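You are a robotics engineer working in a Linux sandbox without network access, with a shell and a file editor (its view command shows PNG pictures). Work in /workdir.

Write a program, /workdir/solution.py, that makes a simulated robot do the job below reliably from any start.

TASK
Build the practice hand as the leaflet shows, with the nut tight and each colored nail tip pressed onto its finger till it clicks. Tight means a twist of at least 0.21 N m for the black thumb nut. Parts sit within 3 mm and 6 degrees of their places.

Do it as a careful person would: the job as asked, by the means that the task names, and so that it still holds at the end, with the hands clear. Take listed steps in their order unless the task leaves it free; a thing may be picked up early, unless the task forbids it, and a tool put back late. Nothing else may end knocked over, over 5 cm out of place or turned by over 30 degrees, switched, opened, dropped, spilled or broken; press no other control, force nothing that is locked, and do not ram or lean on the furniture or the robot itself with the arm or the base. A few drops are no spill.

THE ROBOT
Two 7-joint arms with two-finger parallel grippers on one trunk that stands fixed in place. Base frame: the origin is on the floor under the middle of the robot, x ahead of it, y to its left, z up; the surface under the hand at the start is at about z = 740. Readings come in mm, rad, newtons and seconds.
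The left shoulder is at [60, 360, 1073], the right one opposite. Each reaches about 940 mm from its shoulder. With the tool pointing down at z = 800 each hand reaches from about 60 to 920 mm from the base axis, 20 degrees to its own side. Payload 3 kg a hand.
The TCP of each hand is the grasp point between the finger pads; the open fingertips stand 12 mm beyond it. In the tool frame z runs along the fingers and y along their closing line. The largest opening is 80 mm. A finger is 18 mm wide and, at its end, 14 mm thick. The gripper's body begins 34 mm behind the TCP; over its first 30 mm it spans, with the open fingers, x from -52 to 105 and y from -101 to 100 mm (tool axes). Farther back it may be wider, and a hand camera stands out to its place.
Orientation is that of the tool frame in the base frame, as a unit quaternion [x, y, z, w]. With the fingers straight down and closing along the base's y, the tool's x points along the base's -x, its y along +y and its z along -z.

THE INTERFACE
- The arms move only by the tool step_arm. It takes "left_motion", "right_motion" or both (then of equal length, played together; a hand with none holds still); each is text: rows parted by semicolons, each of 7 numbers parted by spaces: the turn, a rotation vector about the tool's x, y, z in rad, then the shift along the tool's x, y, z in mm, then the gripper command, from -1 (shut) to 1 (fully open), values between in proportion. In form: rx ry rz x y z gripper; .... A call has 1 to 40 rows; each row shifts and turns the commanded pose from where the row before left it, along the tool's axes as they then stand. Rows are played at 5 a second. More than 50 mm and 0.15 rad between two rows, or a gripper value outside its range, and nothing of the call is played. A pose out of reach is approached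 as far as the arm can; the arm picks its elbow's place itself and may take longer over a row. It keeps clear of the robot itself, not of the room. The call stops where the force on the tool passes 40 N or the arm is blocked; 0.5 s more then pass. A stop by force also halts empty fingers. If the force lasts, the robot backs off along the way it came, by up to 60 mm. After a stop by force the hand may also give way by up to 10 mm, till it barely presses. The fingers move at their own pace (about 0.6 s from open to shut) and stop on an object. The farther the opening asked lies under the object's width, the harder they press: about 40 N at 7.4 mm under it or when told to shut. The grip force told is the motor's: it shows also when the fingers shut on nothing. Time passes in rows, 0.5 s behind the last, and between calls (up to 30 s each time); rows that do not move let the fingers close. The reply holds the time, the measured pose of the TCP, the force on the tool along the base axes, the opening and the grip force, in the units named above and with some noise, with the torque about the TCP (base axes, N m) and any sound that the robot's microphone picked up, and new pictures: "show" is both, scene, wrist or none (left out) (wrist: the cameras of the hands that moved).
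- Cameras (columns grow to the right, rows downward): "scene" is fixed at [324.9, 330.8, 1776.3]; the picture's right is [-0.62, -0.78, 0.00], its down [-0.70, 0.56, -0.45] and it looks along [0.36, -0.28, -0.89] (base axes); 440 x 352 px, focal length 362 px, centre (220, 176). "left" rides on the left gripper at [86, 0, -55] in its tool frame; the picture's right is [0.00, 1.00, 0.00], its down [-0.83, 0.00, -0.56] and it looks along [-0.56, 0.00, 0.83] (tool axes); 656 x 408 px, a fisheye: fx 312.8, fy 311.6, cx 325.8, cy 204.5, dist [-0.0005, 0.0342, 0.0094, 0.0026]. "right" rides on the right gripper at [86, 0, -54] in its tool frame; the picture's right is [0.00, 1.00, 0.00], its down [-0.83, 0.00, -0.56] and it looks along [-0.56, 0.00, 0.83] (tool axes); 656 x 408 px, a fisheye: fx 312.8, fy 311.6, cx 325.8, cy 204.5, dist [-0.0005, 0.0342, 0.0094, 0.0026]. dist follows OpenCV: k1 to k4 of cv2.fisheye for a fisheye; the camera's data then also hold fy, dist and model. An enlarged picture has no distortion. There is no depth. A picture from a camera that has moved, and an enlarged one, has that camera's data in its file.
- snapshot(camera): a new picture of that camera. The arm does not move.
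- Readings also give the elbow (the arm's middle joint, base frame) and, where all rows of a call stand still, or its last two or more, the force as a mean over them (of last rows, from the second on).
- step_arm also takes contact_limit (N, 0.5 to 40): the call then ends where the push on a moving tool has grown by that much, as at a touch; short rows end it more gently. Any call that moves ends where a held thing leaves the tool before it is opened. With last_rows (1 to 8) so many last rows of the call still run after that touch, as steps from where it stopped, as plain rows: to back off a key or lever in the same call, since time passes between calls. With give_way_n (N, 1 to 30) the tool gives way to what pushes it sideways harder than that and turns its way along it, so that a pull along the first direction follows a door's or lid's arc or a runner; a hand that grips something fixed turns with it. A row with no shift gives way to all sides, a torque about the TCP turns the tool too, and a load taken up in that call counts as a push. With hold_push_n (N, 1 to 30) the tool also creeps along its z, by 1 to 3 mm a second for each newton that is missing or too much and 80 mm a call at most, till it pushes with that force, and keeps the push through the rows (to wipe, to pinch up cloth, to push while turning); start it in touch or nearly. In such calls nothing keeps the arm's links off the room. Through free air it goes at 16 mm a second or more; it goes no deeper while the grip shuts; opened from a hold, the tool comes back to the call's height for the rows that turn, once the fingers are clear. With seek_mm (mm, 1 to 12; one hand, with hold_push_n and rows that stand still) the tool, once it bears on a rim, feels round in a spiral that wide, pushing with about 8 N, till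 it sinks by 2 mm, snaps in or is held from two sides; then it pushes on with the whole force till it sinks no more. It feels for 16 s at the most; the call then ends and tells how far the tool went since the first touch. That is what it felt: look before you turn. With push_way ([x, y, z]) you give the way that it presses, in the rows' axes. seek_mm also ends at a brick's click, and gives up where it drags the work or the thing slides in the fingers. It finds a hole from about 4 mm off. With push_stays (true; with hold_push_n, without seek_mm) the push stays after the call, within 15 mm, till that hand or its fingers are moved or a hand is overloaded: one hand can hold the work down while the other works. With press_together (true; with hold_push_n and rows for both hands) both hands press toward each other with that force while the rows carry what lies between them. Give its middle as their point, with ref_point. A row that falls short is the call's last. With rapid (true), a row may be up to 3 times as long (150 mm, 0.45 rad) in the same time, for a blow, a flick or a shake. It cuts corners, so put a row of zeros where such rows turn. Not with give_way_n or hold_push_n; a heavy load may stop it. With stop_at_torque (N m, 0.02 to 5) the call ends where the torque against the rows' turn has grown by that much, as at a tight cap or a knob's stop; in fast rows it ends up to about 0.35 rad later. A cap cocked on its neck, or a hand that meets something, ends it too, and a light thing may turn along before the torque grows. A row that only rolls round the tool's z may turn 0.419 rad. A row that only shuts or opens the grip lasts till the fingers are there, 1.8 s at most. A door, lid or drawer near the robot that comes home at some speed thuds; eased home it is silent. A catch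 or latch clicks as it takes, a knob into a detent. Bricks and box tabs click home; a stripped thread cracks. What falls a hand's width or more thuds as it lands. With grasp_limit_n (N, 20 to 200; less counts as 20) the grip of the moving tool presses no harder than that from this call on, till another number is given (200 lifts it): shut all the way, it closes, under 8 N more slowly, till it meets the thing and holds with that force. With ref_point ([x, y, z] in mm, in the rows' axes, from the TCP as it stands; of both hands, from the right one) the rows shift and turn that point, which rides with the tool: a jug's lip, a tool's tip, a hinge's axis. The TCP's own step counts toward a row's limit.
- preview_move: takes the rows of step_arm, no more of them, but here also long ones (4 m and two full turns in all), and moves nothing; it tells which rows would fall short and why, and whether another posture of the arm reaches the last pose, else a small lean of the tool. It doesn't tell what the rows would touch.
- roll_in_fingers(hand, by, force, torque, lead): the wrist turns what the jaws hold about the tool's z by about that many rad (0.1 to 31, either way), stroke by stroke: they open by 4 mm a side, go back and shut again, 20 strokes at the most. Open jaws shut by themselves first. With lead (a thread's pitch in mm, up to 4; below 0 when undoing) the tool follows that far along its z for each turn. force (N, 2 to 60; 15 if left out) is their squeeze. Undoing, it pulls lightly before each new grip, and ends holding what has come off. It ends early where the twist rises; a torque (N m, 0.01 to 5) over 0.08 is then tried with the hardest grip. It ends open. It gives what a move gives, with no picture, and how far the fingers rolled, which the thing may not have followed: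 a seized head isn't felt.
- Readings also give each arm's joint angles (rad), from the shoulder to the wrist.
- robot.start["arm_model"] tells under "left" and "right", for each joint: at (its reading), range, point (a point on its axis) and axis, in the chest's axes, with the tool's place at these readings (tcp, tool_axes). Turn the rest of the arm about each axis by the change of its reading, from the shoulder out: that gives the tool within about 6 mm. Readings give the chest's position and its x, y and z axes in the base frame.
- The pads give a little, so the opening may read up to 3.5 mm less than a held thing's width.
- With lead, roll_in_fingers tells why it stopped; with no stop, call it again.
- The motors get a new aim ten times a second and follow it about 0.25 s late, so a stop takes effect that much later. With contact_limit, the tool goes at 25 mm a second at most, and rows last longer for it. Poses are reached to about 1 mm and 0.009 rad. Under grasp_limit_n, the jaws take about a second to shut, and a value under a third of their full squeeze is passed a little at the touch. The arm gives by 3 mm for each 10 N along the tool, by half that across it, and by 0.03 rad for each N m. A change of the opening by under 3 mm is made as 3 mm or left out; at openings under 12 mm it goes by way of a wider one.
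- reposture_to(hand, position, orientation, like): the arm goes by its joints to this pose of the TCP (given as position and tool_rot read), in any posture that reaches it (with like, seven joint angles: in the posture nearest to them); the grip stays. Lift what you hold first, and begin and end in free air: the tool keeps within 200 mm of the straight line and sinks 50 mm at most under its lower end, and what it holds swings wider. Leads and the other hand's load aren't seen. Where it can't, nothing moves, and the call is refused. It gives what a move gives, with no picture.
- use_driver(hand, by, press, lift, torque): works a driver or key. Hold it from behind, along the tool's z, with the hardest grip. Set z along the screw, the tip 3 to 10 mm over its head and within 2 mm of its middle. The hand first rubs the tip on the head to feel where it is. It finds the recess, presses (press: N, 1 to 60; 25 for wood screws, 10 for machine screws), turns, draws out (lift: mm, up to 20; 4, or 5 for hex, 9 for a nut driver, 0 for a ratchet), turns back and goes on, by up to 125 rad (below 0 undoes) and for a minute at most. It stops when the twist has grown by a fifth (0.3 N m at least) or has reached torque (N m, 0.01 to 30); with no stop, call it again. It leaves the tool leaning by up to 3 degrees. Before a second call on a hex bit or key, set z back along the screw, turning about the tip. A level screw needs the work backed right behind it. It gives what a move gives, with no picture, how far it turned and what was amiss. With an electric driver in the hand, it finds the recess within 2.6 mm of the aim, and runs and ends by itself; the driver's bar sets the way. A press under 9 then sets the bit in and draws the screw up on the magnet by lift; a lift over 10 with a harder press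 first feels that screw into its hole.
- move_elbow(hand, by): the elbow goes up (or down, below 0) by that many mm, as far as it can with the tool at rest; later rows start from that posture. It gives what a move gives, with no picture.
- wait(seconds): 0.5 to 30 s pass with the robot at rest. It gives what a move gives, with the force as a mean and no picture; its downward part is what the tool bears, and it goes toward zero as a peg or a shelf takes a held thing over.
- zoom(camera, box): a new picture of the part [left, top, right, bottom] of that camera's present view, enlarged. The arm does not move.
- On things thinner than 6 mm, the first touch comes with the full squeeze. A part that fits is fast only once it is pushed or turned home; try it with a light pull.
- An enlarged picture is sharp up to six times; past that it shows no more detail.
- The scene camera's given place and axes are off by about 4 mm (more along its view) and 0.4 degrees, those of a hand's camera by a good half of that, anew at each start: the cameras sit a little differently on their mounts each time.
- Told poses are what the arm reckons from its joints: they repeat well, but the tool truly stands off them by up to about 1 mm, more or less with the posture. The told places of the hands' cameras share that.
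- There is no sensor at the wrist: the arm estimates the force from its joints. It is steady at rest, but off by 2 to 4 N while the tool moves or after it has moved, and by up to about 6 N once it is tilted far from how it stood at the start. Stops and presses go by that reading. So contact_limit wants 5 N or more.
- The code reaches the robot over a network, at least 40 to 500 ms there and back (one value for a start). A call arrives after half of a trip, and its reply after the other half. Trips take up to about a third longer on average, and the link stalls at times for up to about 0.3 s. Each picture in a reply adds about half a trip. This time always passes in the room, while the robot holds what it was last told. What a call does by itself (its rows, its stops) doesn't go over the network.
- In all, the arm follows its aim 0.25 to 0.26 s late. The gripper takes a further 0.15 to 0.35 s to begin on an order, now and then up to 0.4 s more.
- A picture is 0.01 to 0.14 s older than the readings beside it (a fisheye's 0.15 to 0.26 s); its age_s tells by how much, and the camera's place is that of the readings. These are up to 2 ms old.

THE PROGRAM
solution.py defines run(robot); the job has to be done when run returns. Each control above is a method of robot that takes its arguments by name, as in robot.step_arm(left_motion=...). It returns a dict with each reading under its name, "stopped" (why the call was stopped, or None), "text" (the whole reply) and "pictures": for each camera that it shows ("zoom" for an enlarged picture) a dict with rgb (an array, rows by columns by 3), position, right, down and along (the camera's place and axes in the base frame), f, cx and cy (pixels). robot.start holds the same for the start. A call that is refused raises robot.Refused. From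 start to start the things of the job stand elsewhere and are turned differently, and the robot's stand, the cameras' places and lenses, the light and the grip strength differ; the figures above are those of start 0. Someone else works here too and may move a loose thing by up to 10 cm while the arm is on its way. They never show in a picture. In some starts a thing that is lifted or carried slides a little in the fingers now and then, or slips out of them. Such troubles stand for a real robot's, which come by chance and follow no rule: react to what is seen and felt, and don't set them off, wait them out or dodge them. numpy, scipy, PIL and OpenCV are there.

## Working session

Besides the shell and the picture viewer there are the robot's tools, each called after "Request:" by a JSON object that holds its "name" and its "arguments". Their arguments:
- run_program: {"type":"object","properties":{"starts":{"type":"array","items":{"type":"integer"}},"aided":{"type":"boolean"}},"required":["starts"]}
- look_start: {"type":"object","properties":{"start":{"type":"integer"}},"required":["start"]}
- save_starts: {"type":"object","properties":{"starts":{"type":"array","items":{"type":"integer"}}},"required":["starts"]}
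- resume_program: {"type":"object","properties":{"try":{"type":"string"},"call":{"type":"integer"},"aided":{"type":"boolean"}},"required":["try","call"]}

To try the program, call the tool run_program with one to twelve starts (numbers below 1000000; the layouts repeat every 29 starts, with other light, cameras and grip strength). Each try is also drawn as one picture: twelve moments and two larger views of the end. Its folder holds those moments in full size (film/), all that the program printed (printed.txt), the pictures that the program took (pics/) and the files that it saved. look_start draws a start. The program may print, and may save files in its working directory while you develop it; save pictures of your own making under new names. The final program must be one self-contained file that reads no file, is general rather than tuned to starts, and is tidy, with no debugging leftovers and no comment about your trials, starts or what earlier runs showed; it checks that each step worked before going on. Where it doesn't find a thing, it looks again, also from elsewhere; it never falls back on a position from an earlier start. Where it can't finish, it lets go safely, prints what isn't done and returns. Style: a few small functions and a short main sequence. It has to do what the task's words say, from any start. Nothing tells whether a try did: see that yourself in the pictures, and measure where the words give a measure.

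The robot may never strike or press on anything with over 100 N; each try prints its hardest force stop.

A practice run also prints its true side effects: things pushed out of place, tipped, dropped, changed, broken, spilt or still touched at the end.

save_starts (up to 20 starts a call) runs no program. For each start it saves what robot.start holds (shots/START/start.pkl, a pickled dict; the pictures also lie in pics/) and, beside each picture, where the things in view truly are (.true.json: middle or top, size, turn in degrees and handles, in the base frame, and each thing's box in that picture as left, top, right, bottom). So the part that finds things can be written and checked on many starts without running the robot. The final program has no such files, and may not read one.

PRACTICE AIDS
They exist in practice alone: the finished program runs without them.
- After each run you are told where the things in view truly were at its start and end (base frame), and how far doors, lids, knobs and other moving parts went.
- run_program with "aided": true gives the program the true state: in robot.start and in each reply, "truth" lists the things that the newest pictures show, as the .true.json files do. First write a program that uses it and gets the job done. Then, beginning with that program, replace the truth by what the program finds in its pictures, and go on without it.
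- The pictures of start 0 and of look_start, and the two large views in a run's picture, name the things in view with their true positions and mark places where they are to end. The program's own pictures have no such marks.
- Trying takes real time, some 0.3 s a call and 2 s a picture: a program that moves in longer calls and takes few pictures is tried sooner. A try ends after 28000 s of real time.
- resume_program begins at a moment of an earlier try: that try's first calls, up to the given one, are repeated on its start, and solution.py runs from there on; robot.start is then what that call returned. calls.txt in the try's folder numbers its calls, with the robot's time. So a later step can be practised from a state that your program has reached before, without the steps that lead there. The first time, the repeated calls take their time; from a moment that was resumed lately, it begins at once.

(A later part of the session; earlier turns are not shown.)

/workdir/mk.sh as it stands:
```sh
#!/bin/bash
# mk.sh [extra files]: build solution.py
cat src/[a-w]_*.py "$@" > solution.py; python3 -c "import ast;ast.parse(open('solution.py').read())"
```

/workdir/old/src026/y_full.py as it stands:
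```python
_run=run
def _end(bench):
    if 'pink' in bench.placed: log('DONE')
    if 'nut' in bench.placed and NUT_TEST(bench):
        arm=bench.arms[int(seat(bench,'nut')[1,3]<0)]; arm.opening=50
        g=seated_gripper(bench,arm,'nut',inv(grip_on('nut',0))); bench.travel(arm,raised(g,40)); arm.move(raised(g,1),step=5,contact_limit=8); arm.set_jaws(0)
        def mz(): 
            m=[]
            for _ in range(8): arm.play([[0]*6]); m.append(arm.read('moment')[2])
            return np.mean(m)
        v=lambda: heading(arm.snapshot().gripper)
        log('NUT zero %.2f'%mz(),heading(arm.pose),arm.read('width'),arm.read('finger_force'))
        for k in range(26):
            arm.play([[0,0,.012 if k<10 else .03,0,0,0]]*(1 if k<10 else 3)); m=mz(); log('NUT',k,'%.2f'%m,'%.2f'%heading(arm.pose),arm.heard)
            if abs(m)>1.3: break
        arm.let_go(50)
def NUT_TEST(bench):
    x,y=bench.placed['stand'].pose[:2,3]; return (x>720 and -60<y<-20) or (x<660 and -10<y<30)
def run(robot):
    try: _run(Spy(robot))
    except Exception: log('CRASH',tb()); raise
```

```bash
cd /workdir; cat src/g_pick.py src/h_build.py
```

```text
# ---------------------------------------------------------------- picking parts up

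@dataclass
class Handling:
    places: tuple   # where along it the jaws can take it; the first is the one to build it in
    height: float   # of these places
    yaws: tuple     # of the gripper as it builds the part in, the better one first
    rims: tuple     # how high over its seat it meets the edges of its pins or its slot
    hover: tuple    # from how far ahead of its seat and how high over it the camera sees both


HANDLING = {
    'palm': Handling((33, 44), 10, (180,), (STUD_TOP, COVER_TOP), (50, STUD_TOP + 10)),
    'cover': Handling((33, 44), 6, (180,), (STUD_TOP - PALM_TOP, COVER_TOP - PALM_TOP), (50, STUD_TOP - PALM_TOP + 10)),
    'nut': Handling((0,), 8, tuple(range(0, 360, 20)), (STUD_TOP - COVER_TOP,), (0, 40)),
    **{name: Handling((-at, -15, -30, 8 - FINGERS[name].length), 7, (180, 0) if name == 'thumb' else (180,), (6,), (0, 16))
       for name, at in (('index', 28), ('thumb', 30), ('little', 24), ('ring', 64), ('middle', 70))},
    **{colour: Handling((-3,), 4.5, (0, 180), (4,), (0, 26)) for colour in NAILS},
}
BITE = frame(z=-7)   # the place between the pads that does the holding


@dataclass
class Way:
    """How an arm takes hold of a part."""
    arm: Arm
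    grip: np.ndarray   # the gripper's pose in the part's frame once the jaws are shut
    pose: np.ndarray   # where the open gripper goes
    opening: float


def base_of(name):
    return NAILS.get(name, 'palm' if name in FINGERS else 'stand')


def seat(bench, name):
    """Where the part is to end."""
    base = base_of(name)
    pose = bench.placed[base].pose if base in bench.placed else seat(bench, base)
    if name in NAILS:
        return pose @ frame(FINGERS[base].peg, 0, NAIL_BED)
    if name in FINGERS:
        return pose @ slot_pose(name) @ frame(z=PAD_TOP, rz=FINGERS[name].splay)
    return pose @ frame(z={'palm': 0, 'cover': PALM_TOP, 'nut': COVER_TOP}[name])


def seated_gripper(bench, arm, name, held):
    """Where the gripper has to be for a part that it holds like this to sit in its seat."""
    pose = seat(bench, name) @ inv(held)
    if name == 'nut':
        pose = frame(*seat(bench, name)[:3, 3], rz=arm.wrist_zero(pose) + 45 * arm.outward + heading(held)) @ inv(held)
    return pose


def roll_of(name, pose):
    """How far a part is rolled over on its long axis; a slant does not count."""
    roll = np.degrees(np.arctan2(pose[2, 1], pose[2, 2]))
    if name in NAILS:
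        return 180 * (abs(roll) > 90)
    return roll if name in FINGERS and abs(roll) > 8 else 0


def grip_on(name, yaw, pitch=0, place=None, roll=0):
    """The gripper's pose in the frame of a part that it holds from above while that lies in this roll."""
    how = HANDLING[name]
    spot = frame(how.places[0] if place is None else place, 0, how.height, rz=yaw)
    return SHAPES[name].rolled(-roll) @ spot @ frame(ry=pitch) @ inv(BITE)


def between_jaws(shape, grip):
    """The points of a part that lie between the jaws of a gripper with this pose in its frame."""
    return shape.cloud[abs(apply(inv(grip), shape.cloud)[:, 0]) < 10]


def span(shape, grip):
    return 2 * abs(apply(inv(grip), between_jaws(shape, grip))[:, 1]).max()


def stance(bench, arm, part, grip, points, skew=np.eye(4)):
    """The way to this grip, with the jaws raised till they are free; None unless they reach the part's lower third."""
    open_grip = grip @ BITE @ skew @ inv(BITE)
    pose = part.pose @ open_grip
    if arm.spare_reach(pose) < 0 or span(part.shape, open_grip) > 72:
        return None
    heights = apply(part.pose, between_jaws(part.shape, grip))[:, 2]
    for play in (14, 7):
        opening, way = min(80, span(part.shape, open_grip) + play), None
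        for lift in (5, 4, 3, 2, 1, 0):
            there = raised(pose, lift)
            tips = lowest(there, jaw_boxes(opening))
            if min(tips - .5, lowest(there, GRIPPER_BODY) - 6) < bench.table or collides(there, opening, points, 5):
                break
            if tips < heights.min() + np.ptp(heights) / 3:
                way = Way(arm, grip, there, opening)
        if way:
            return way
    return None


def direct_grips(bench, name):
    """(cost, arm, grip) for each way of holding the part in which it can be built in."""
    how, things = HANDLING[name], np.vstack([bench.assembly(), outline(bench.placed['leaflet'])])
    for arm, yaw, pitch in product(bench.arms, how.yaws, (0,) if name == 'nut' else range(-15, 16, 3)):
        grip = grip_on(name, yaw, pitch)
        end = seated_gripper(bench, arm, name, inv(grip))
        if arm.spare_reach(end) >= 0 and not collides(end, span(SHAPES[name], grip), things[things[:, 2] > end[2, 3] + 12], 5):
            yield abs(pitch) + 8 * how.yaws.index(yaw) * (name != 'nut') + max(0, 5 - arm.spare_reach(end) / 6), arm, grip


def best_way(bench, part, grips, points):
    """The best way that there is to one of these (cost, arm, grip), or None."""
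    def cost(choice):
        pose = part.pose @ choice[2]
        return choice[0] + max(0, 5 - choice[1].spare_reach(pose) / 6) + abs(heading(pose)) / 90
    return next(filter(None, (stance(bench, arm, part, grip, points) for _, arm, grip in sorted(grips, key=cost))), None)


def awkward_ways(bench, name, part, points):
    """Each way to lift the part at all, the mildest first; leaning into a rolled finger begins to turn it up."""
    def cost(pitch, lean, swivel, place):
        return abs(pitch) + 2.5 * abs(lean - wanted) + abs(swivel) * (.5 + abs(place - part.shape.middle[0]) / 50)
    how, roll = HANDLING[name], roll_of(name, part.pose)
    wanted = np.clip(roll, -12, 12) * (name in FINGERS)
    yaws = (0, 180, 90, -90) if name in NAILS else how.yaws if name == 'nut' else (0, 180)
    swivels = range(-60, 61, 15) if name in FINGERS else (0, -12, 12) if name in ('palm', 'cover') else (0,)
    choices = sorted(product(range(-36, 37, 3), range(-12, 13, 6), swivels, how.places), key=lambda choice: cost(*choice))
    for (pitch, lean, swivel, place), yaw, arm in product(choices, yaws, bench.arms):
        skew = frame(ry=-pitch) @ frame(rz=swivel) @ frame(ry=pitch)
        way = stance(bench, arm, part, grip_on(name, yaw, pitch, place, roll - lean), points, skew)
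        if way:
            yield way


def bare_places(bench, name, near, points):
    """Level poses with room round them for the part and the jaws, the nearest first."""
    shape = SHAPES[name]
    places = grid((440, 700), (-420, 420), bench.table, 30)
    places = places[KDTree(points[:, :2]).query(places[:, :2])[0] > norm(np.ptp(shape.cloud[:, :2], axis=0)) / 2 + 30]
    poses = [frame(*place, rz=yaw) @ frame(*-shape.middle[:2]) for place in places for yaw in range(0, 360, 30)]
    near = near @ shape.rolled(-roll_of(name, near))
    return sorted(poses, key=lambda pose: norm((pose - near)[:2, 3]) + abs(wrap(heading(pose) - heading(near))) / 2)


def obstacles(bench, part):
    """Points on all that the gripper must not touch when it takes this part; its shadow does not count."""
    loose = bench.clutter[KDTree(outline(part)[:, :2]).query(bench.clutter[:, :2])[0] > 14]
    return np.vstack([loose + (0, 0, 8), loose - (0, 0, 4), *map(outline, bench.placed.values())])


def grasp(bench, name, part, way):
    """Takes the part after a look from above and another from between the jaws, and lifts it a little."""
    arm, before, offset = way.arm, centre(part), inv(part.pose) @ way.pose
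    arm.opening, part.doubt = way.opening, (1.5, 1.5, .8, .01, .01, 2)
    bench.travel(arm, raised(way.pose, 80))
    scenes = [(arm.zoom(outline(part)), [part, arm.jaws(), *bench.known()])]
    locate(*scenes[0])
    if part.support < .5 or norm(centre(part) - before) > 6:
        raise Lost('it has been moved')
    there = part.pose @ offset
    arm.move(there @ frame(z=24), step=15)
    arm.move(there, step=3, contact_limit=9)
    if arm.pose[2, 3] > there[2, 3] + 2.5:
        raise Lost('something is in the way of the jaws')
    scenes.append((arm.zoom(outline(part)), [part, arm.jaws(), *bench.known()]))
    _b=part.pose #D
    support = part.support
    fit(scenes, {part: part.pose})
    log('  joint',vector(inv(_b)@part.pose),'sup %.2f'%part.support); note(*scenes[1]); truth(name,part.pose) #D
    if part.support < .6 * support:
        raise Lost('it has been moved')
    if norm((part.pose @ offset - arm.pose)[:3, 3]) > 1.5:
        log('  correct',(part.pose @ offset - arm.pose)[:3, 3]) #D
        arm.move(part.pose @ offset, step=3, contact_limit=7)
    x, _, z = apply(inv(arm.pose @ BITE) @ part.pose @ way.grip, BITE[:3, 3])
    arm.set_jaws(0)
    if not .6 < arm.read('width') / span(part.shape, way.grip) < 1.2:
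        arm.let_go(way.opening)
        raise Lost('the jaws did not get it')
    arm.held = Body(part.shape, frame(x, 0, z) @ inv(way.grip))
    bench.clutter = bench.clutter[KDTree(outline(part)[:, :2]).query(bench.clutter[:, :2])[0] > 14 * (name not in NAILS)]
    arm.move(raised(arm.pose, 8), step=3)


def hold_in_view(bench, arm, name, view):
    """Finds how the part lies in the jaws, where it may have slid."""
    fits, doubt = [], (1.5, .4, .3 if name in NAILS else 1, .5, 1.5, .6)
    for slides, sags in (((0,), (0, -4, 4)), ((0, -5, 5, -10, 10), (0, -6, 6, -12, 12)), ((0,), range(-40, 41, 8))):
        starts = [view.gripper @ frame(x) @ BITE @ frame(ry=sag) @ inv(BITE) @ arm.held.pose for x in slides for sag in sags]
        fits.append(best_fit(view, SHAPES[name], starts, doubt, [arm.jaws(), *bench.known()]))
        if fits[-1].support > (.92 if name in NAILS else .8):
            break
    part = max(fits, key=lambda body: body.support)
    log('measure',name,'slid',vector(inv(BITE)@inv(view.gripper)@part.pose@inv(arm.held.pose)@BITE),'sup %.2f'%part.support); truth(name,part.pose) #D
    if part.support > .5:
        arm.held.pose = inv(view.gripper) @ part.pose
    return part


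def good_place(bench, name, arm, grip, places, points):
    """The pose in the first of these places in which the arm can let the part go, so that it is easy to get at; or None."""
    shape, roll = SHAPES[name], roll_of(name, inv(grip))
    lying = shape.rolled(roll - np.clip(roll, -20, 20) * (name in FINGERS))
    lying = raised(lying, -min(lowest(lying, [shape.cloud]), lowest(lying @ grip, GRIPPER_BODY) - 6.5,
                               lowest(lying @ grip, jaw_boxes(span(shape, grip) + 7)) - 1))
    grips = sorted(direct_grips(bench, name), key=lambda choice: choice[0])
    grips = [choice for choice in grips if choice[0] < grips[0][0] + 4]
    for place in places:
        if arm.spare_reach(place @ lying @ grip) > 20 and stance(bench, arm, Body(shape, place @ lying), grip, points) \
                and best_way(bench, Body(shape, place), grips, points):
            return place @ lying
    return None


def set_aside(bench, arm, name):
    """Lays the part in the jaws on the table; a rolled finger is turned toward upright as far as the gripper can lean."""
    part, grip = Body(arm.held.shape, arm.pose @ arm.held.pose), inv(arm.held.pose)
    points = obstacles(bench, part)
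    pose = good_place(bench, name, arm, grip, bare_places(bench, name, part.pose, points), points)
    if pose is None:
        raise Failed('there is no room to lay it down')
    log('ASIDE',name,vector(pose),'roll %.0f'%roll_of(name,pose),'drop %.1f'%(lowest(pose,[part.shape.cloud])-bench.table)) #D
    bench.travel(arm, raised(pose @ grip, 18))
    arm.move(raised(pose @ grip, -4), step=3, contact_limit=6)
    log('  down',arm.pose[2,3]-(pose@grip)[2,3],'gap %.1f'%(lowest(arm.pose@arm.held.pose,[part.shape.cloud])-bench.table)) #D
    arm.let_go(arm.read('width') + 14)
    bench.guesses[name].insert(0, raised(pose, -lowest(pose, [part.shape.cloud]) + bench.table))


def roll_in_jaws(bench, arm):
    """Finds how far the closing jaws have rolled the part."""
    shape, pose = arm.held.shape, arm.pose @ arm.held.pose
    view = arm.zoom(apply(pose, shape.cloud))
    part = best_fit(view, shape, [pose @ shape.rolled(roll) for roll in range(-45, 46, 15)], (1.5, 1, 1.5, 6, 2, 1),
                    [arm.jaws(), *bench.known()])
    log('ROLLINJAWS',vector(inv(pose)@part.pose),'sup %.2f'%part.support); truth(_name(part),part.pose) #D
    if part.support > .6:
        arm.held.pose = inv(view.gripper) @ part.pose


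def transfer(bench, name, part, points):
    """Takes the part in any way there is and lays it down where it is easy to get at."""
    places = bare_places(bench, name, part.pose, points)
    for way in islice(awkward_ways(bench, name, part, points), 12):
        if good_place(bench, name, way.arm, way.grip, places, points) is not None:
            log('TRANSFER',name,way.arm.side,'roll %.0f'%roll_of(name,part.pose),'grip',vector(way.grip),'there',vector(inv(part.pose@way.grip)@way.pose),'open %.0f'%way.opening) #D
            grasp(bench, name, part, way)
            if name in FINGERS and roll_of(name, inv(way.grip)):
                roll_in_jaws(bench, way.arm)
            return set_aside(bench, way.arm, name)
    raise Failed('there is no way to take it')


def hand_over(bench, name, part, points):
    """Turns a nail tip over by passing it to the other hand; tells whether there was room to take it."""
    grips = [grip_on(name, yaw, 0, part.shape.middle[0], roll_of(name, part.pose)) for yaw in (0, 180)]
    way = best_way(bench, part, list(product([0], bench.arms, grips)), points)
    if way is None:
        return False
    giver, taker = way.arm, next(arm for arm in bench.arms if arm is not way.arm)
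    log('HAND',name,giver.side) #D
    grasp(bench, name, part, way)
    meeting = frame(480, 0, bench.table + 135)
    bench.travel(giver, meeting @ frame(rx=-90 * giver.outward) @ inv(BITE))
    hold_in_view(bench, giver, name, giver.zoom(apply(giver.pose @ giver.held.pose, part.shape.cloud)))
    if abs(centre(giver.held)[0]) > 2.5:
        raise Lost('it has slid in the jaws')
    there = giver.pose @ frame(*centre(giver.held), rx=180) @ frame(rz=90 * giver.outward) @ inv(BITE)
    taker.opening = 45
    log('  meet',vector(giver.pose),vector(there),giver.read('joint angles')) #D
    taker.move(raised(there @ frame(z=60), 60), there @ frame(z=60), there @ frame(z=20))
    log('  near',vector(inv(there)@taker.pose),taker.read('joint angles'),taker.reply['text'][-200:]) #D
    taker.move(there, step=4, contact_limit=7)
    log('  there',vector(inv(there)@taker.pose)); save(taker.zoom(),name) #D
    taker.set_jaws(0)
    log('  shut',taker.read('width'),taker.read('force'),giver.read('force')) #D
    if abs(taker.read('width') - np.ptp(part.shape.cloud[:, 0]) + 1) > 3:
        taker.let_go(45)
        raise Lost('the other hand did not get it')
    taker.held = Body(part.shape, inv(taker.pose) @ giver.pose @ giver.held.pose)
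    giver.let_go(30)
    save(taker.zoom(),name) #D
    set_aside(bench, taker, name)
    bench.park(taker)
    return True


def pick(bench, name):
    """Gets the part into the jaws of an arm that can build it in."""
    for _ in range(9):
        part = bench.find(name)
        points, roll = obstacles(bench, part), roll_of(name, part.pose)
        if not roll:
            way = best_way(bench, part, direct_grips(bench, name), points)
            if way:
                grasp(bench, name, part, way)
                return way.arm
        elif name in NAILS and hand_over(bench, name, part, points):
            continue
        transfer(bench, name, part, points)
    raise Failed('it cannot be laid down in a better way')


# ---------------------------------------------------------------- building parts in

def measure(bench, arm, name):
    """Finds the part in the jaws and its seat in one picture, so that the arm's own errors cancel."""
    view, jaws = arm.zoom(), arm.jaws()
    part = Body(SHAPES[name], view.gripper @ arm.held.pose)
    bench.anchor(view, [jaws, part])
    base = base_of(name)
    if base != 'stand':
        bench.placed[base].doubt = (1, 1, .2, .05, .05, 1)
        locate(view, [bench.placed[base], part, jaws, *bench.known(base)])
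    if name in NAILS:
        view = arm.zoom(np.vstack([outline(part), apply(seat(bench, name), part.shape.cloud)]))
        bench.placed[base].doubt = (.5, .5, .1, .05, .05, .2)
        locate(view, [bench.placed[base], part, jaws, *bench.known(base)])
    return hold_in_view(bench, arm, name, view)


def line_up(bench, arm, name):
    """Brings the part near its seat and tells where the gripper has to go from there."""
    ahead, height = HANDLING[name].hover
    hover = raised(seated_gripper(bench, arm, name, arm.held.pose), height) @ frame(ahead)
    if norm(arm.pose[:2, 3] - hover[:2, 3]) > 10:
        bench.travel(arm, hover)
    else:
        arm.move(hover, step=10)
    measure(bench, arm, name)
    goal = seated_gripper(bench, arm, name, arm.held.pose)
    if goal[2, 2] < np.cos(np.radians(24)):
        raise Lost('it has turned in the jaws')
    return goal


def wiggle_in(arm, rim, radius):
    """Sinks past a rim on a star of short strokes, which makes up for the errors of eye and arm."""
    arm.move(raised(rim, 3), step=5, onward=True, contact_limit=9)
    if arm.pose[2, 3] < rim[2, 3] + 5:
        points = [frame(*apply(frame(rz=160 * k), (radius, 0, -.5 - k / 6))) @ rim for k in range(10)]
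        arm.move(*points, raised(rim, -2), step=.7 * radius, onward=True)


def click_on(arm):
    """Presses the nail tip in the jaws down, and tells whether it has clicked."""
    for force in (13, 18, 22):
        if not arm.heard:
            arm.play([[0] * 6] * 10, hold_push_n=force)
    return bool(arm.heard)


def lower(bench, arm, name):
    """Lowers the part in the jaws onto its pins or into its slot."""
    how = HANDLING[name]
    for radius in (1.4, 1.9, 2.4):
        goal = line_up(bench, arm, name)
        arm.move(raised(goal, how.hover[1]), step=10)
        arm.heard = ''
        for rim in how.rims:
            wiggle_in(arm, raised(goal, rim), radius)
            log('circled',vector(inv(goal)@arm.pose),arm.read('force')) #D
        arm.move(raised(goal, -1), step=2, onward=True, contact_limit=7)
        log('lower',name,radius,'left',vector(inv(goal)@arm.pose),'held',vector(arm.held.pose)) #D
        if name in NAILS:
            if click_on(arm):
                return
        else:
            part = measure(bench, arm, name)
            off = vector(inv(seat(bench, name)) @ part.pose)
            log('off',off) #D
            if off[2] < (9 if name == 'nut' else 2):
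                return
        arm.move(raised(arm.pose, how.hover[1] - (arm.pose[2, 3] - goal[2, 3])), step=4)
    raise Lost('it does not go in')


def twist(arm, by, torque):
    """Turns the nut by so many rad at most, and tells whether it has taken this torque in N m."""
    arm.reply = arm.robot.roll_in_fingers(hand=arm.side, by=by, force=15, torque=torque, lead=1.25)
    log('rolled',torque,arm.reply.get('fingers rolled'),arm.reply['stopped']) #D
    return 'torque asked' in (arm.reply['stopped'] or '')


def tighten(arm):
    """Spins the nut down and pulls it tight, less hard if the jaws slide; tells whether it is as tight as asked."""
    arm.held = None
    return any(twist(arm, 25, .15) and any(twist(arm, 1, torque) for torque in (.3, .27, .24)) for _ in range(5))


def check(bench, arm, name):
    """Makes sure that the part has stayed in its seat."""
    arm.opening = 60
    arm.move(raised(arm.pose, 10))
    view, jaws = arm.zoom(), arm.jaws()
    bench.anchor(view, [jaws, Body(SHAPES[name], seat(bench, name))])
    part = Body(SHAPES[name], seat(bench, name), (1, 1, 1, 1, 1, 2))
    locate(view, [part, jaws, *bench.known()])
    off = vector(inv(seat(bench, name)) @ part.pose)
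    log(name,'OFF',off,'sup %.2f'%part.support); truth(name,part.pose) #D
    if part.support < .5 or norm(off[:3]) > 3:
        raise Lost('it has not stayed in its seat', part.pose)
    bench.placed[name] = part


def build_in(bench, name):
    """Takes one part from where it lies to its seat."""
    arm = pick(bench, name)
    lower(bench, arm, name)
    loose = name == 'nut' and not tighten(arm)
    arm.let_go()
    if loose:
        raise Failed('it does not get tight')
    check(bench, arm, name)


def fetch_out(bench, name):
    """Moves a part that lies close behind the stand, while there is nothing on that to hinder the gripper."""
    for guess in bench.guesses[name][:1]:
        x, y, _ = apply(inv(bench.placed['stand'].pose) @ guess, SHAPES[name].middle)
        if x > 62 and abs(y) < 120:
            part = bench.find(name)
            transfer(bench, name, part, obstacles(bench, part))
```

```bash
cd /workdir; ./mk.sh src/x_hooks.py src/y_full.py; cat src/y_full.py | head; mkdir -p old/src028; cp src/* old/src028/; cat lg.sh
```

```text
_run=run
def _end(bench):
    if 'pink' in bench.placed: log('DONE')
def run(robot):
    try: _run(Spy(robot))
    except Exception: log('CRASH',tb()); raise
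#!/bin/bash
# lg.sh run [from]: compact log
sed -e 's/stopped in row \([0-9]*\) ([a-z]* hand): /r\1 /' -e 's/; the commanded pose.*//' -e 's/the force on the tool changed by as much as was asked/contact/' -e 's/(the readings are from after the stop)//' -e 's/  */ /g' -e "s/{'contact_limit': \([0-9]*\)}/cl\1/" -e 's/step_arm //' runs/$1/log.txt | tail -n +${2:-1} | cut -c1-220
```

Request:
{"name": "run_program", "arguments": {"starts": [17,18,19,13,16,15,11,1,0,2,6,7], "aided": true}}

```text
start 17: the program ran to its end; ended at 945 s after 367 calls; force stops 0; side effects: none; picture: runs/028_start17/film.png
truly, at the start (base frame, mm): practice hand palm middle [540.0, 233.0, 749.0], turned -141.0 degrees; practice hand cover middle [629.0, 399.0, 746.0], turned -139.0 degrees; practice thumb middle [626.0, -144.0, 749.0], turned -144.0 degrees; practice index finger middle [644.0, -347.0, 749.0], turned -126.0 degrees; practice middle finger middle [781.0, -312.0, 749.0], turned -12.0 degrees; practice ring finger middle [501.0, -261.0, 749.0], turned -169.0 degrees; practice little finger middle [431.0, -80.0, 749.0], turned 116.0 degrees; black thumb nut middle [819.0, 414.0, 748.0], turned 165.0 degrees; teal nail tip middle [762.0, 189.0, 762.0], turned -93.0 degrees; red nail tip middle [768.0, 324.0, 762.0], turned -93.0 degrees; pink nail tip middle [764.0, 234.0, 762.0], turned -93.0 degrees; purple nail tip middle [760.0, 144.0, 762.0], turned -93.0 degrees; orange nail tip middle [766.0, 279.0, 762.0], turned -93.0 degrees; nail tip holder middle [766.0, 234.0, 751.0], turned -93.0 degrees; leaflet middle [949.0, -1.0, 873.0], turned -93.0 degrees
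truly, at the end (base frame, mm): practice hand palm middle [645.0, 11.0, 771.0], turned -92.0 degrees; practice hand cover middle [645.0, 9.0, 786.0], turned -90.0 degrees; practice thumb middle [625.0, 68.0, 775.0], turned -151.0 degrees; practice index finger middle [574.0, 55.0, 775.0], turned -113.0 degrees; practice middle finger middle [566.0, 25.0, 775.0], turned -97.0 degrees; practice ring finger middle [569.0, -4.0, 775.0], turned -80.0 degrees; practice little finger middle [579.0, -31.0, 775.0], turned -64.0 degrees; black thumb nut middle [641.0, 10.0, 801.0], turned 114.0 degrees; teal nail tip middle [610.0, 101.0, 782.0], turned -150.0 degrees; red nail tip middle [533.0, 70.0, 782.0], turned -113.0 degrees; pink nail tip middle [520.0, 31.0, 782.0], turned -96.0 degrees; purple nail tip middle [526.0, -11.0, 782.0], turned -82.0 degrees; orange nail tip middle [544.0, -45.0, 782.0], turned -65.0 degrees
thumb: it has been moved; looking for it again
little: it slipped out of the jaws; looking for it again
red: it slipped out of the jaws; looking for it again
The hand is built.

start 18: the program ran to its end; ended at 1144 s after 442 calls; force stops 0; side effects: none; picture: runs/028_start18/film.png
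truly, at the start (base frame, mm): practice hand palm middle [771.0, 622.0, 749.0], turned -86.0 degrees; practice hand cover middle [601.0, 359.0, 746.0], turned -123.0 degrees; practice thumb middle [548.0, -40.0, 749.0], turned 156.0 degrees; practice index finger middle [747.0, -219.0, 749.0], turned -37.0 degrees; practice middle finger middle [540.0, -327.0, 749.0], turned 36.0 degrees; practice ring finger middle [713.0, -57.0, 749.0], turned 108.0 degrees; practice little finger middle [433.0, 20.0, 749.0], turned -105.0 degrees; black thumb nut middle [876.0, 520.0, 748.0], turned -64.0 degrees; teal nail tip middle [834.0, 221.0, 762.0], turned -77.0 degrees; red nail tip middle [804.0, 353.0, 762.0], turned -77.0 degrees; pink nail tip middle [824.0, 265.0, 762.0], turned -77.0 degrees; purple nail tip middle [844.0, 177.0, 762.0], turned -77.0 degrees; orange nail tip middle [814.0, 309.0, 762.0], turned -77.0 degrees
truly, at the end (base frame, mm): practice hand palm middle [695.0, 110.0, 771.0], turned -89.0 degrees; practice hand cover middle [694.0, 110.0, 786.0], turned -90.0 degrees; practice thumb middle [673.0, 167.0, 775.0], turned -148.0 degrees; practice index finger middle [622.0, 152.0, 775.0], turned -113.0 degrees; practice middle finger middle [616.0, 122.0, 775.0], turned -94.0 degrees; practice ring finger middle [620.0, 93.0, 775.0], turned -78.0 degrees; practice little finger middle [631.0, 66.0, 775.0], turned -61.0 degrees; black thumb nut middle [691.0, 110.0, 801.0], turned -127.0 degrees; teal nail tip middle [656.0, 199.0, 782.0], turned -147.0 degrees; red nail tip middle [581.0, 167.0, 782.0], turned -113.0 degrees; pink nail tip middle [569.0, 125.0, 782.0], turned -95.0 degrees; purple nail tip middle [577.0, 85.0, 782.0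], turned -80.0 degrees; orange nail tip middle [596.0, 51.0, 782.0], turned -62.0 degrees
red: it slipped out of the jaws; looking for it again
The hand is built.

start 19: the program ran to its end; ended at 824 s after 309 calls; force stops 0; side effects: none; picture: runs/028_start19/film.png
truly, at the start (base frame, mm): practice hand palm middle [471.0, 89.0, 749.0], turned -131.0 degrees; practice hand cover middle [794.0, 457.0, 746.0], turned 167.0 degrees; practice thumb middle [792.0, -291.0, 749.0], turned -28.0 degrees; practice index finger middle [724.0, -475.0, 749.0], turned -128.0 degrees; practice middle finger middle [461.0, -392.0, 749.0], turned 14.0 degrees; practice ring finger middle [632.0, -192.0, 749.0], turned 134.0 degrees; practice little finger middle [621.0, -290.0, 749.0], turned -149.0 degrees; black thumb nut middle [605.0, 301.0, 748.0], turned 112.0 degrees; teal nail tip middle [761.0, 160.0, 762.0], turned -94.0 degrees; red nail tip middle [769.0, 295.0, 762.0], turned -94.0 degrees; pink nail tip middle [764.0, 205.0, 762.0], turned -94.0 degrees; purple nail tip middle [758.0, 115.0, 762.0], turned -94.0 degrees; orange nail tip middle [766.0, 250.0, 762.0], turned -94.0 degrees; leaflet middle [942.0, -114.0, 873.0], turned -87.0 degrees; nail tip holder middle [765.0, 205.0, 751.0], turned -94.0 degrees
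truly, at the end (base frame, mm): practice hand palm middle [694.0, -40.0, 771.0], turned -89.0 degrees; practice hand cover middle [695.0, -41.0, 786.0], turned -90.0 degrees; practice thumb middle [672.0, 17.0, 775.0], turned -149.0 degrees; practice index finger middle [622.0, 2.0, 775.0], turned -112.0 degrees; practice middle finger middle [615.0, -28.0, 775.0], turned -95.0 degrees; practice ring finger middle [619.0, -58.0, 775.0], turned -78.0 degrees; practice little finger middle [630.0, -84.0, 775.0], turned -62.0 degrees; black thumb nut middle [691.0, -40.0, 801.0], turned 47.0 degrees; teal nail tip middle [656.0, 49.0, 782.0], turned -148.0 degrees; red nail tip middle [581.0, 16.0, 782.0], turned -112.0 degrees; pink nail tip middle [568.0, -24.0, 782.0], turned -96.0 degrees; purple nail tip middle [576.0, -66.0, 782.0], turned -80.0 degrees; orange nail tip middle [595.0, -99.0, 782.0], turned -63.0 degrees
The hand is built.

start 13: the program ran to its end; ended at 997 s after 320 calls; force stops 0; side effects: none; picture: runs/028_start13/film.png
truly, at the start (base frame, mm): practice hand palm middle [584.0, 270.0, 749.0], turned -177.0 degrees; practice hand cover middle [714.0, 517.0, 746.0], turned -12.0 degrees; practice thumb middle [623.0, -233.0, 749.0], turned -6.0 degrees; practice index finger middle [725.0, -136.0, 749.0], turned -157.0 degrees; practice middle finger middle [742.0, -237.0, 749.0], turned -89.0 degrees; practice ring finger middle [640.0, -127.0, 749.0], turned -156.0 degrees; practice little finger middle [722.0, -331.0, 749.0], turned 164.0 degrees; black thumb nut middle [495.0, 319.0, 748.0], turned -57.0 degrees; teal nail tip middle [839.0, 272.0, 762.0], turned -104.0 degrees; red nail tip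 middle [873.0, 403.0, 762.0], turned -104.0 degrees; pink nail tip middle [850.0, 315.0, 762.0], turned -104.0 degrees; purple nail tip middle [828.0, 228.0, 762.0], turned -104.0 degrees; orange nail tip middle [862.0, 359.0, 762.0], turned -104.0 degrees; leaflet middle [922.0, -41.0, 873.0], turned -93.0 degrees
truly, at the end (base frame, mm): practice hand palm middle [695.0, 60.0, 771.0], turned -91.0 degrees; practice hand cover middle [695.0, 59.0, 786.0], turned -90.0 degrees; practice thumb middle [674.0, 117.0, 775.0], turned -149.0 degrees; practice index finger middle [623.0, 103.0, 775.0], turned -112.0 degrees; practice middle finger middle [616.0, 75.0, 775.0], turned -97.0 degrees; practice ring finger middle [620.0, 45.0, 775.0], turned -80.0 degrees; practice little finger middle [629.0, 18.0, 775.0], turned -63.0 degrees; black thumb nut middle [691.0, 60.0, 801.0], turned -115.0 degrees; teal nail tip middle [658.0, 150.0, 782.0], turned -149.0 degrees; red nail tip middle [582.0, 118.0, 782.0], turned -112.0 degrees; pink nail tip middle [545.0, 185.0, 744.0], turned 81.0 degrees; purple nail tip middle [576.0, 38.0, 782.0], turned -81.0 degrees; orange nail tip middle [595.0, 4.0, 782.0], turned -64.0 degrees
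middle: it slipped out of the jaws; looking for it again
pink: it slipped out of the jaws; looking for it again
Not done: pink - there is no way to take it

start 16: the program ran to its end; ended at 1488 s after 599 calls; force stops 5, the hardest at 40 N; side effects: none; picture: runs/028_start16/film.png
truly, at the start (base frame, mm): practice hand palm middle [502.0, 129.0, 749.0], turned -22.0 degrees; practice hand cover middle [669.0, 288.0, 746.0], turned -144.0 degrees; practice thumb middle [838.0, -124.0, 749.0], turned 167.0 degrees; practice index finger middle [517.0, -260.0, 749.0], turned -66.0 degrees; practice middle finger middle [729.0, -432.0, 749.0], turned 84.0 degrees; practice ring finger middle [753.0, -276.0, 749.0], turned 73.0 degrees; practice little finger middle [507.0, -52.0, 749.0], turned -4.0 degrees; black thumb nut middle [453.0, 285.0, 748.0], turned -8.0 degrees; teal nail tip middle [818.0, 158.0, 762.0], turned -82.0 degrees; red nail tip middle [798.0, 292.0, 762.0], turned -82.0 degrees; pink nail tip middle [811.0, 203.0, 762.0], turned -82.0 degrees; purple nail tip middle [824.0, 114.0, 762.0], turned -82.0 degrees; orange nail tip middle [805.0, 247.0, 762.0], turned -82.0 degrees; nail tip holder middle [813.0, 203.0, 751.0], turned -82.0 degrees
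truly, at the end (base frame, mm): practice hand palm middle [695.0, -40.0, 771.0], turned -89.0 degrees; practice hand cover middle [695.0, -40.0, 786.0], turned -90.0 degrees; practice thumb middle [673.0, 17.0, 775.0], turned -149.0 degrees; practice index finger middle [622.0, 3.0, 775.0], turned -112.0 degrees; practice middle finger middle [616.0, -27.0, 775.0], turned -95.0 degrees; practice ring finger middle [619.0, -57.0, 775.0], turned -79.0 degrees; practice little finger middle [630.0, -84.0, 775.0], turned -63.0 degrees; black thumb nut middle [691.0, -40.0, 801.0], turned -65.0 degrees; teal nail tip middle [656.0, 49.0, 782.0], turned -148.0 degrees; red nail tip middle [582.0, 17.0, 782.0], turned -112.0 degrees; pink nail tip middle [628.0, 109.0, 744.0], turned -101.0 degrees; purple nail tip middle [576.0, -65.0, 782.0], turned -80.0 degrees; orange nail tip middle [595.0, -98.0, 782.0], turned -64.0 degrees
ring: it slipped out of the jaws; looking for it again
ring: it has been moved; looking for it again
ring: it slipped out of the jaws; looking for it again
ring: it slipped out of the jaws; looking for it again
pink: it slipped out of the jaws; looking for it again
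pink: it slipped out of the jaws; looking for it again
pink: the jaws did not get it; looking for it again
pink: the jaws did not get it; looking for it again
pink: the jaws did not get it; looking for it again
pink: the jaws did not get it; looking for it again
pink: it slipped out of the jaws; looking for it again
pink: the jaws did not get it; looking for it again
pink: the jaws did not get it; looking for it again
pink: it has been moved; looking for it again
pink: the jaws did not get it; looking for it again
pink: the jaws did not get it; looking for it again
Not done: pink - it gets lost again and again

start 15: the program ran to its end; ended at 1116 s after 415 calls; force stops 0; side effects: none; picture: runs/028_start15/film.png
truly, at the start (base frame, mm): practice hand palm middle [529.0, 161.0, 749.0], turned 7.0 degrees; practice hand cover middle [576.0, 350.0, 746.0], turned 90.0 degrees; practice thumb middle [778.0, -86.0, 749.0], turned 17.0 degrees; practice index finger middle [774.0, -297.0, 749.0], turned -15.0 degrees; practice middle finger middle [636.0, -402.0, 749.0], turned 32.0 degrees; practice ring finger middle [525.0, -153.0, 749.0], turned -139.0 degrees; practice little finger middle [764.0, -528.0, 749.0], turned -79.0 degrees; black thumb nut middle [891.0, 254.0, 748.0], turned -96.0 degrees; teal nail tip middle [764.0, 169.0, 762.0], turned -89.0 degrees; red nail tip middle [762.0, 304.0, 762.0], turned -89.0 degrees; pink nail tip middle [763.0, 214.0, 762.0], turned -89.0 degrees; purple nail tip middle [765.0, 124.0, 762.0], turned -89.0 degrees; orange nail tip middle [763.0, 259.0, 762.0], turned -89.0 degrees
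truly, at the end (base frame, mm): practice hand palm middle [695.0, -40.0, 771.0], turned -90.0 degrees; practice hand cover middle [695.0, -41.0, 786.0], turned -90.0 degrees; practice thumb middle [674.0, 17.0, 775.0], turned -149.0 degrees; practice index finger middle [623.0, 3.0, 775.0], turned -111.0 degrees; practice middle finger middle [617.0, -26.0, 775.0], turned -96.0 degrees; practice ring finger middle [620.0, -56.0, 775.0], turned -80.0 degrees; practice little finger middle [630.0, -83.0, 775.0], turned -62.0 degrees; black thumb nut middle [691.0, -40.0, 801.0], turned -142.0 degrees; teal nail tip middle [658.0, 50.0, 782.0], turned -148.0 degrees; red nail tip middle [582.0, 17.0, 782.0], turned -113.0 degrees; pink nail tip middle [570.0, -21.0, 782.0], turned -96.0 degrees; purple nail tip middle [576.0, -63.0, 782.0], turned -80.0 degrees; orange nail tip middle [595.0, -97.0, 782.0], turned -64.0 degrees
thumb: it slipped out of the jaws; looking for it again
The hand is built.

start 11: the program ran to its end; ended at 1039 s after 421 calls; force stops 1, the hardest at 40 N; side effects: none; picture: runs/028_start11/film.png
truly, at the start (base frame, mm): practice hand palm middle [524.0, 139.0, 749.0], turned 7.0 degrees; practice hand cover middle [655.0, 446.0, 746.0], turned -43.0 degrees; practice thumb middle [610.0, -247.0, 749.0], turned 142.0 degrees; practice index finger middle [517.0, -524.0, 749.0], turned -111.0 degrees; practice middle finger middle [470.0, -302.0, 749.0], turned -135.0 degrees; practice ring finger middle [530.0, -396.0, 749.0], turned 125.0 degrees; practice little finger middle [732.0, -197.0, 749.0], turned -82.0 degrees; black thumb nut middle [630.0, 201.0, 748.0], turned -152.0 degrees; teal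 nail tip middle [735.0, 156.0, 762.0], turned -95.0 degrees; red nail tip middle [746.0, 291.0, 762.0], turned -95.0 degrees; pink nail tip middle [739.0, 201.0, 762.0], turned -95.0 degrees; purple nail tip middle [732.0, 111.0, 762.0], turned -95.0 degrees; orange nail tip middle [743.0, 246.0, 762.0], turned -95.0 degrees; nail tip holder middle [741.0, 201.0, 751.0], turned -95.0 degrees; leaflet middle [911.0, -122.0, 873.0], turned -94.0 degrees
truly, at the end (base frame, mm): practice hand palm middle [645.0, -91.0, 771.0], turned -90.0 degrees; practice hand cover middle [645.0, -91.0, 786.0], turned -90.0 degrees; practice thumb middle [623.0, -33.0, 775.0], turned -150.0 degrees; practice index finger middle [573.0, -47.0, 775.0], turned -113.0 degrees; practice middle finger middle [565.0, -78.0, 775.0], turned -95.0 degrees; practice ring finger middle [569.0, -107.0, 775.0], turned -79.0 degrees; practice little finger middle [579.0, -134.0, 775.0], turned -63.0 degrees; black thumb nut middle [641.0, -90.0, 801.0], turned 140.0 degrees; teal nail tip middle [608.0, -1.0, 782.0], turned -149.0 degrees; red nail tip middle [532.0, -33.0, 782.0], turned -113.0 degrees; pink nail tip middle [519.0, -73.0, 782.0], turned -95.0 degrees; purple nail tip middle [525.0, -114.0, 782.0], turned -81.0 degrees; orange nail tip middle [544.0, -148.0, 782.0], turned -64.0 degrees
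orange: it does not go in; looking for it again
The hand is built.

start 1: the program ran to its end; ended at 1198 s after 502 calls; force stops 0; side effects: none; picture: runs/028_start1/film.png
truly, at the start (base frame, mm): practice hand palm middle [551.0, 94.0, 749.0], turned 6.0 degrees; practice hand cover middle [666.0, 377.0, 746.0], turned -15.0 degrees; practice thumb middle [856.0, -60.0, 749.0], turned -10.0 degrees; practice index finger middle [593.0, -258.0, 749.0], turned -13.0 degrees; practice middle finger middle [860.0, -430.0, 749.0], turned 63.0 degrees; practice ring finger middle [847.0, -167.0, 749.0], turned 172.0 degrees; practice little finger middle [467.0, -301.0, 749.0], turned 138.0 degrees; black thumb nut middle [644.0, 122.0, 748.0], turned -122.0 degrees; teal nail tip middle [823.0, 156.0, 762.0], turned -101.0 degrees; red nail tip middle [849.0, 289.0, 762.0], turned -101.0 degrees; pink nail tip middle [832.0, 200.0, 762.0], turned -101.0 degrees; purple nail tip middle [815.0, 112.0, 762.0], turned -101.0 degrees; orange nail tip middle [840.0, 245.0, 762.0], turned -101.0 degrees; nail tip holder middle [833.0, 200.0, 751.0], turned -101.0 degrees
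truly, at the end (base frame, mm): practice hand palm middle [744.0, -90.0, 771.0], turned -90.0 degrees; practice hand cover middle [745.0, -90.0, 786.0], turned -89.0 degrees; practice thumb middle [723.0, -33.0, 775.0], turned -149.0 degrees; practice index finger middle [672.0, -48.0, 775.0], turned -111.0 degrees; practice middle finger middle [665.0, -77.0, 775.0], turned -96.0 degrees; practice ring finger middle [668.0, -107.0, 775.0], turned -79.0 degrees; practice little finger middle [679.0, -133.0, 775.0], turned -63.0 degrees; black thumb nut middle [741.0, -90.0, 801.0], turned -122.0 degrees; teal nail tip middle [707.0, -1.0, 782.0], turned -149.0 degrees; red nail tip middle [631.0, -35.0, 782.0], turned -112.0 degrees; pink nail tip middle [618.0, -72.0, 782.0], turned -96.0 degrees; purple nail tip middle [625.0, -114.0, 782.0], turned -80.0 degrees; orange nail tip middle [644.0, -147.0, 782.0], turned -63.0 degrees
palm: something is in the way of the jaws; looking for it again
palm: it slipped out of the jaws; looking for it again
middle: it slipped out of the jaws; looking for it again
middle: it slipped out of the jaws; looking for it again
orange: it slipped out of the jaws; looking for it again
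purple: the jaws did not get it; looking for it again
The hand is built.

start 0: the program ran to its end; ended at 1045 s after 415 calls; force stops 0; side effects: none; picture: runs/028_start0/film.png
truly, at the start (base frame, mm): practice hand palm middle [651.0, 340.0, 749.0], turned -58.0 degrees; practice hand cover middle [454.0, 380.0, 746.0], turned 32.0 degrees; practice thumb middle [714.0, -290.0, 749.0], turned -86.0 degrees; practice index finger middle [836.0, -197.0, 749.0], turned 58.0 degrees; practice middle finger middle [476.0, 71.0, 749.0], turned 111.0 degrees; practice ring finger middle [648.0, -68.0, 749.0], turned 35.0 degrees; practice little finger middle [518.0, -66.0, 749.0], turned -120.0 degrees; black thumb nut middle [627.0, 461.0, 748.0], turned -142.0 degrees; teal nail tip middle [768.0, 325.0, 762.0], turned -90.0 degrees; red nail tip middle [768.0, 460.0, 762.0], turned -90.0 degrees; pink nail tip middle [768.0, 370.0, 762.0], turned -90.0 degrees; purple nail tip middle [768.0, 280.0, 762.0], turned -90.0 degrees; orange nail tip middle [768.0, 415.0, 762.0], turned -90.0 degrees; leaflet middle [961.0, 100.0, 873.0], turned -75.0 degrees
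truly, at the end (base frame, mm): practice hand palm middle [694.0, 109.0, 771.0], turned -90.0 degrees; practice hand cover middle [694.0, 109.0, 786.0], turned -90.0 degrees; practice thumb middle [672.0, 166.0, 775.0], turned -148.0 degrees; practice index finger middle [622.0, 153.0, 775.0], turned -113.0 degrees; practice middle finger middle [615.0, 123.0, 775.0], turned -96.0 degrees; practice ring finger middle [618.0, 93.0, 775.0], turned -80.0 degrees; practice little finger middle [629.0, 66.0, 775.0], turned -63.0 degrees; black thumb nut middle [691.0, 110.0, 801.0], turned -179.0 degrees; teal nail tip middle [656.0, 199.0, 782.0], turned -148.0 degrees; red nail tip middle [581.0, 167.0, 782.0], turned -112.0 degrees; pink nail tip middle [569.0, 128.0, 782.0], turned -96.0 degrees; purple nail tip middle [575.0, 86.0, 782.0], turned -81.0 degrees; orange nail tip middle [595.0, 52.0, 782.0], turned -63.0 degrees
thumb: it has been moved; looking for it again
purple: it has turned in the jaws; looking for it again
The hand is built.

start 2: the program ran to its end; ended at 943 s after 374 calls; force stops 0; side effects: none; picture: runs/028_start2/film.png
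truly, at the start (base frame, mm): practice hand palm middle [631.0, 260.0, 749.0], turned 112.0 degrees; practice hand cover middle [628.0, 445.0, 746.0], turned 23.0 degrees; practice thumb middle [687.0, -191.0, 749.0], turned -88.0 degrees; practice index finger middle [654.0, -418.0, 749.0], turned -76.0 degrees; practice middle finger middle [839.0, -288.0, 749.0], turned -42.0 degrees; practice ring finger middle [660.0, -118.0, 749.0], turned -56.0 degrees; practice little finger middle [645.0, -296.0, 749.0], turned 139.0 degrees; black thumb nut middle [840.0, 479.0, 748.0], turned 25.0 degrees; teal nail tip middle [793.0, 234.0, 762.0], turned -92.0 degrees; red nail tip middle [797.0, 369.0, 762.0], turned -92.0 degrees; pink nail tip middle [794.0, 279.0, 762.0], turned -92.0 degrees; purple nail tip middle [792.0, 189.0, 762.0], turned -92.0 degrees; orange nail tip middle [796.0, 324.0, 762.0], turned -92.0 degrees; leaflet middle [977.0, 16.0, 873.0], turned -84.0 degrees; nail tip holder middle [796.0, 279.0, 751.0], turned -92.0 degrees
truly, at the end (base frame, mm): practice hand palm middle [745.0, 9.0, 771.0], turned -89.0 degrees; practice hand cover middle [745.0, 9.0, 786.0], turned -90.0 degrees; practice thumb middle [724.0, 67.0, 775.0], turned -150.0 degrees; practice index finger middle [673.0, 52.0, 775.0], turned -112.0 degrees; practice middle finger middle [666.0, 22.0, 775.0], turned -95.0 degrees; practice ring finger middle [670.0, -8.0, 775.0], turned -79.0 degrees; practice little finger middle [681.0, -34.0, 775.0], turned -62.0 degrees; black thumb nut middle [741.0, 10.0, 801.0], turned -13.0 degrees; teal nail tip middle [708.0, 100.0, 782.0], turned -150.0 degrees; red nail tip middle [632.0, 66.0, 782.0], turned -113.0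 degrees; pink nail tip middle [619.0, 26.0, 782.0], turned -96.0 degrees; purple nail tip middle [627.0, -15.0, 782.0], turned -80.0 degrees; orange nail tip middle [646.0, -48.0, 782.0], turned -63.0 degrees
thumb: it has been moved; looking for it again
The hand is built.

start 6: the program ran to its end; ended at 926 s after 385 calls; force stops 0; side effects: none; picture: runs/028_start6/film.png
truly, at the start (base frame, mm): practice hand palm middle [847.0, 301.0, 749.0], turned -90.0 degrees; practice hand cover middle [620.0, 372.0, 746.0], turned -56.0 degrees; practice thumb middle [798.0, 111.0, 749.0], turned 46.0 degrees; practice index finger middle [473.0, -44.0, 749.0], turned -62.0 degrees; practice middle finger middle [554.0, -340.0, 749.0], turned 143.0 degrees; practice ring finger middle [588.0, -206.0, 749.0], turned -124.0 degrees; practice little finger middle [786.0, -133.0, 749.0], turned 76.0 degrees; black thumb nut middle [749.0, 438.0, 748.0], turned 171.0 degrees; teal nail tip middle [736.0, 234.0, 762.0], turned -97.0 degrees; red nail tip middle [753.0, 368.0, 762.0], turned -97.0 degrees; pink nail tip middle [741.0, 278.0, 762.0], turned -97.0 degrees; purple nail tip middle [730.0, 189.0, 762.0], turned -97.0 degrees; orange nail tip middle [747.0, 323.0, 762.0], turned -97.0 degrees; nail tip holder middle [743.0, 278.0, 751.0], turned -97.0 degrees; leaflet middle [968.0, -84.0, 873.0], turned -84.0 degrees
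truly, at the end (base frame, mm): practice hand palm middle [695.0, 10.0, 771.0], turned -90.0 degrees; practice hand cover middle [695.0, 9.0, 786.0], turned -90.0 degrees; practice thumb middle [673.0, 67.0, 775.0], turned -149.0 degrees; practice index finger middle [622.0, 53.0, 775.0], turned -112.0 degrees; practice middle finger middle [616.0, 23.0, 775.0], turned -95.0 degrees; practice ring finger middle [620.0, -7.0, 775.0], turned -79.0 degrees; practice little finger middle [630.0, -33.0, 775.0], turned -62.0 degrees; black thumb nut middle [691.0, 10.0, 801.0], turned 110.0 degrees; teal nail tip middle [657.0, 100.0, 782.0], turned -148.0 degrees; red nail tip middle [581.0, 67.0, 782.0], turned -112.0 degrees; pink nail tip middle [569.0, 28.0, 782.0], turned -95.0 degrees; purple nail tip middle [576.0, -14.0, 782.0], turned -80.0 degrees; orange nail tip middle [595.0, -48.0, 782.0], turned -63.0 degrees
palm: it has been moved; looking for it again
little: it has been moved; looking for it again
The hand is built.

start 7: the program ran to its end; ended at 718 s after 255 calls; force stops 0; side effects: none; picture: runs/028_start7/film.png
truly, at the start (base frame, mm): practice hand palm middle [672.0, 87.0, 749.0], turned -90.0 degrees; practice hand cover middle [763.0, 449.0, 746.0], turned -69.0 degrees; practice thumb middle [817.0, -254.0, 749.0], turned -173.0 degrees; practice index finger middle [486.0, -426.0, 749.0], turned -150.0 degrees; practice middle finger middle [604.0, -272.0, 749.0], turned -11.0 degrees; practice ring finger middle [710.0, -454.0, 749.0], turned 169.0 degrees; practice little finger middle [747.0, -352.0, 749.0], turned -56.0 degrees; black thumb nut middle [447.0, 303.0, 748.0], turned 151.0 degrees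; teal nail tip middle [806.0, 108.0, 762.0], turned -74.0 degrees; red nail tip middle [768.0, 238.0, 762.0], turned -74.0 degrees; pink nail tip middle [793.0, 151.0, 762.0], turned -74.0 degrees; purple nail tip middle [818.0, 65.0, 762.0], turned -74.0 degrees; orange nail tip middle [780.0, 194.0, 762.0], turned -74.0 degrees; nail tip holder middle [795.0, 152.0, 751.0], turned -74.0 degrees
truly, at the end (base frame, mm): practice hand palm middle [695.0, -90.0, 771.0], turned -91.0 degrees; practice hand cover middle [694.0, -91.0, 786.0], turned -90.0 degrees; practice thumb middle [674.0, -33.0, 775.0], turned -149.0 degrees; practice index finger middle [623.0, -46.0, 775.0], turned -113.0 degrees; practice middle finger middle [616.0, -75.0, 775.0], turned -97.0 degrees; practice ring finger middle [619.0, -104.0, 775.0], turned -81.0 degrees; practice little finger middle [629.0, -131.0, 775.0], turned -65.0 degrees; black thumb nut middle [691.0, -90.0, 804.0], turned -139.0 degrees; teal nail tip middle [806.0, 108.0, 762.0], turned -74.0 degrees; red nail tip middle [768.0, 238.0, 762.0], turned -74.0 degrees; pink nail tip middle [793.0, 151.0, 762.0], turned -74.0 degrees; purple nail tip middle [818.0, 65.0, 762.0], turned -74.0 degrees; orange nail tip middle [780.0, 194.0, 762.0], turned -74.0 degrees
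ring: it slipped out of the jaws; looking for it again
Not done: nut, red, teal, orange, purple, pink - it does not get tight
```

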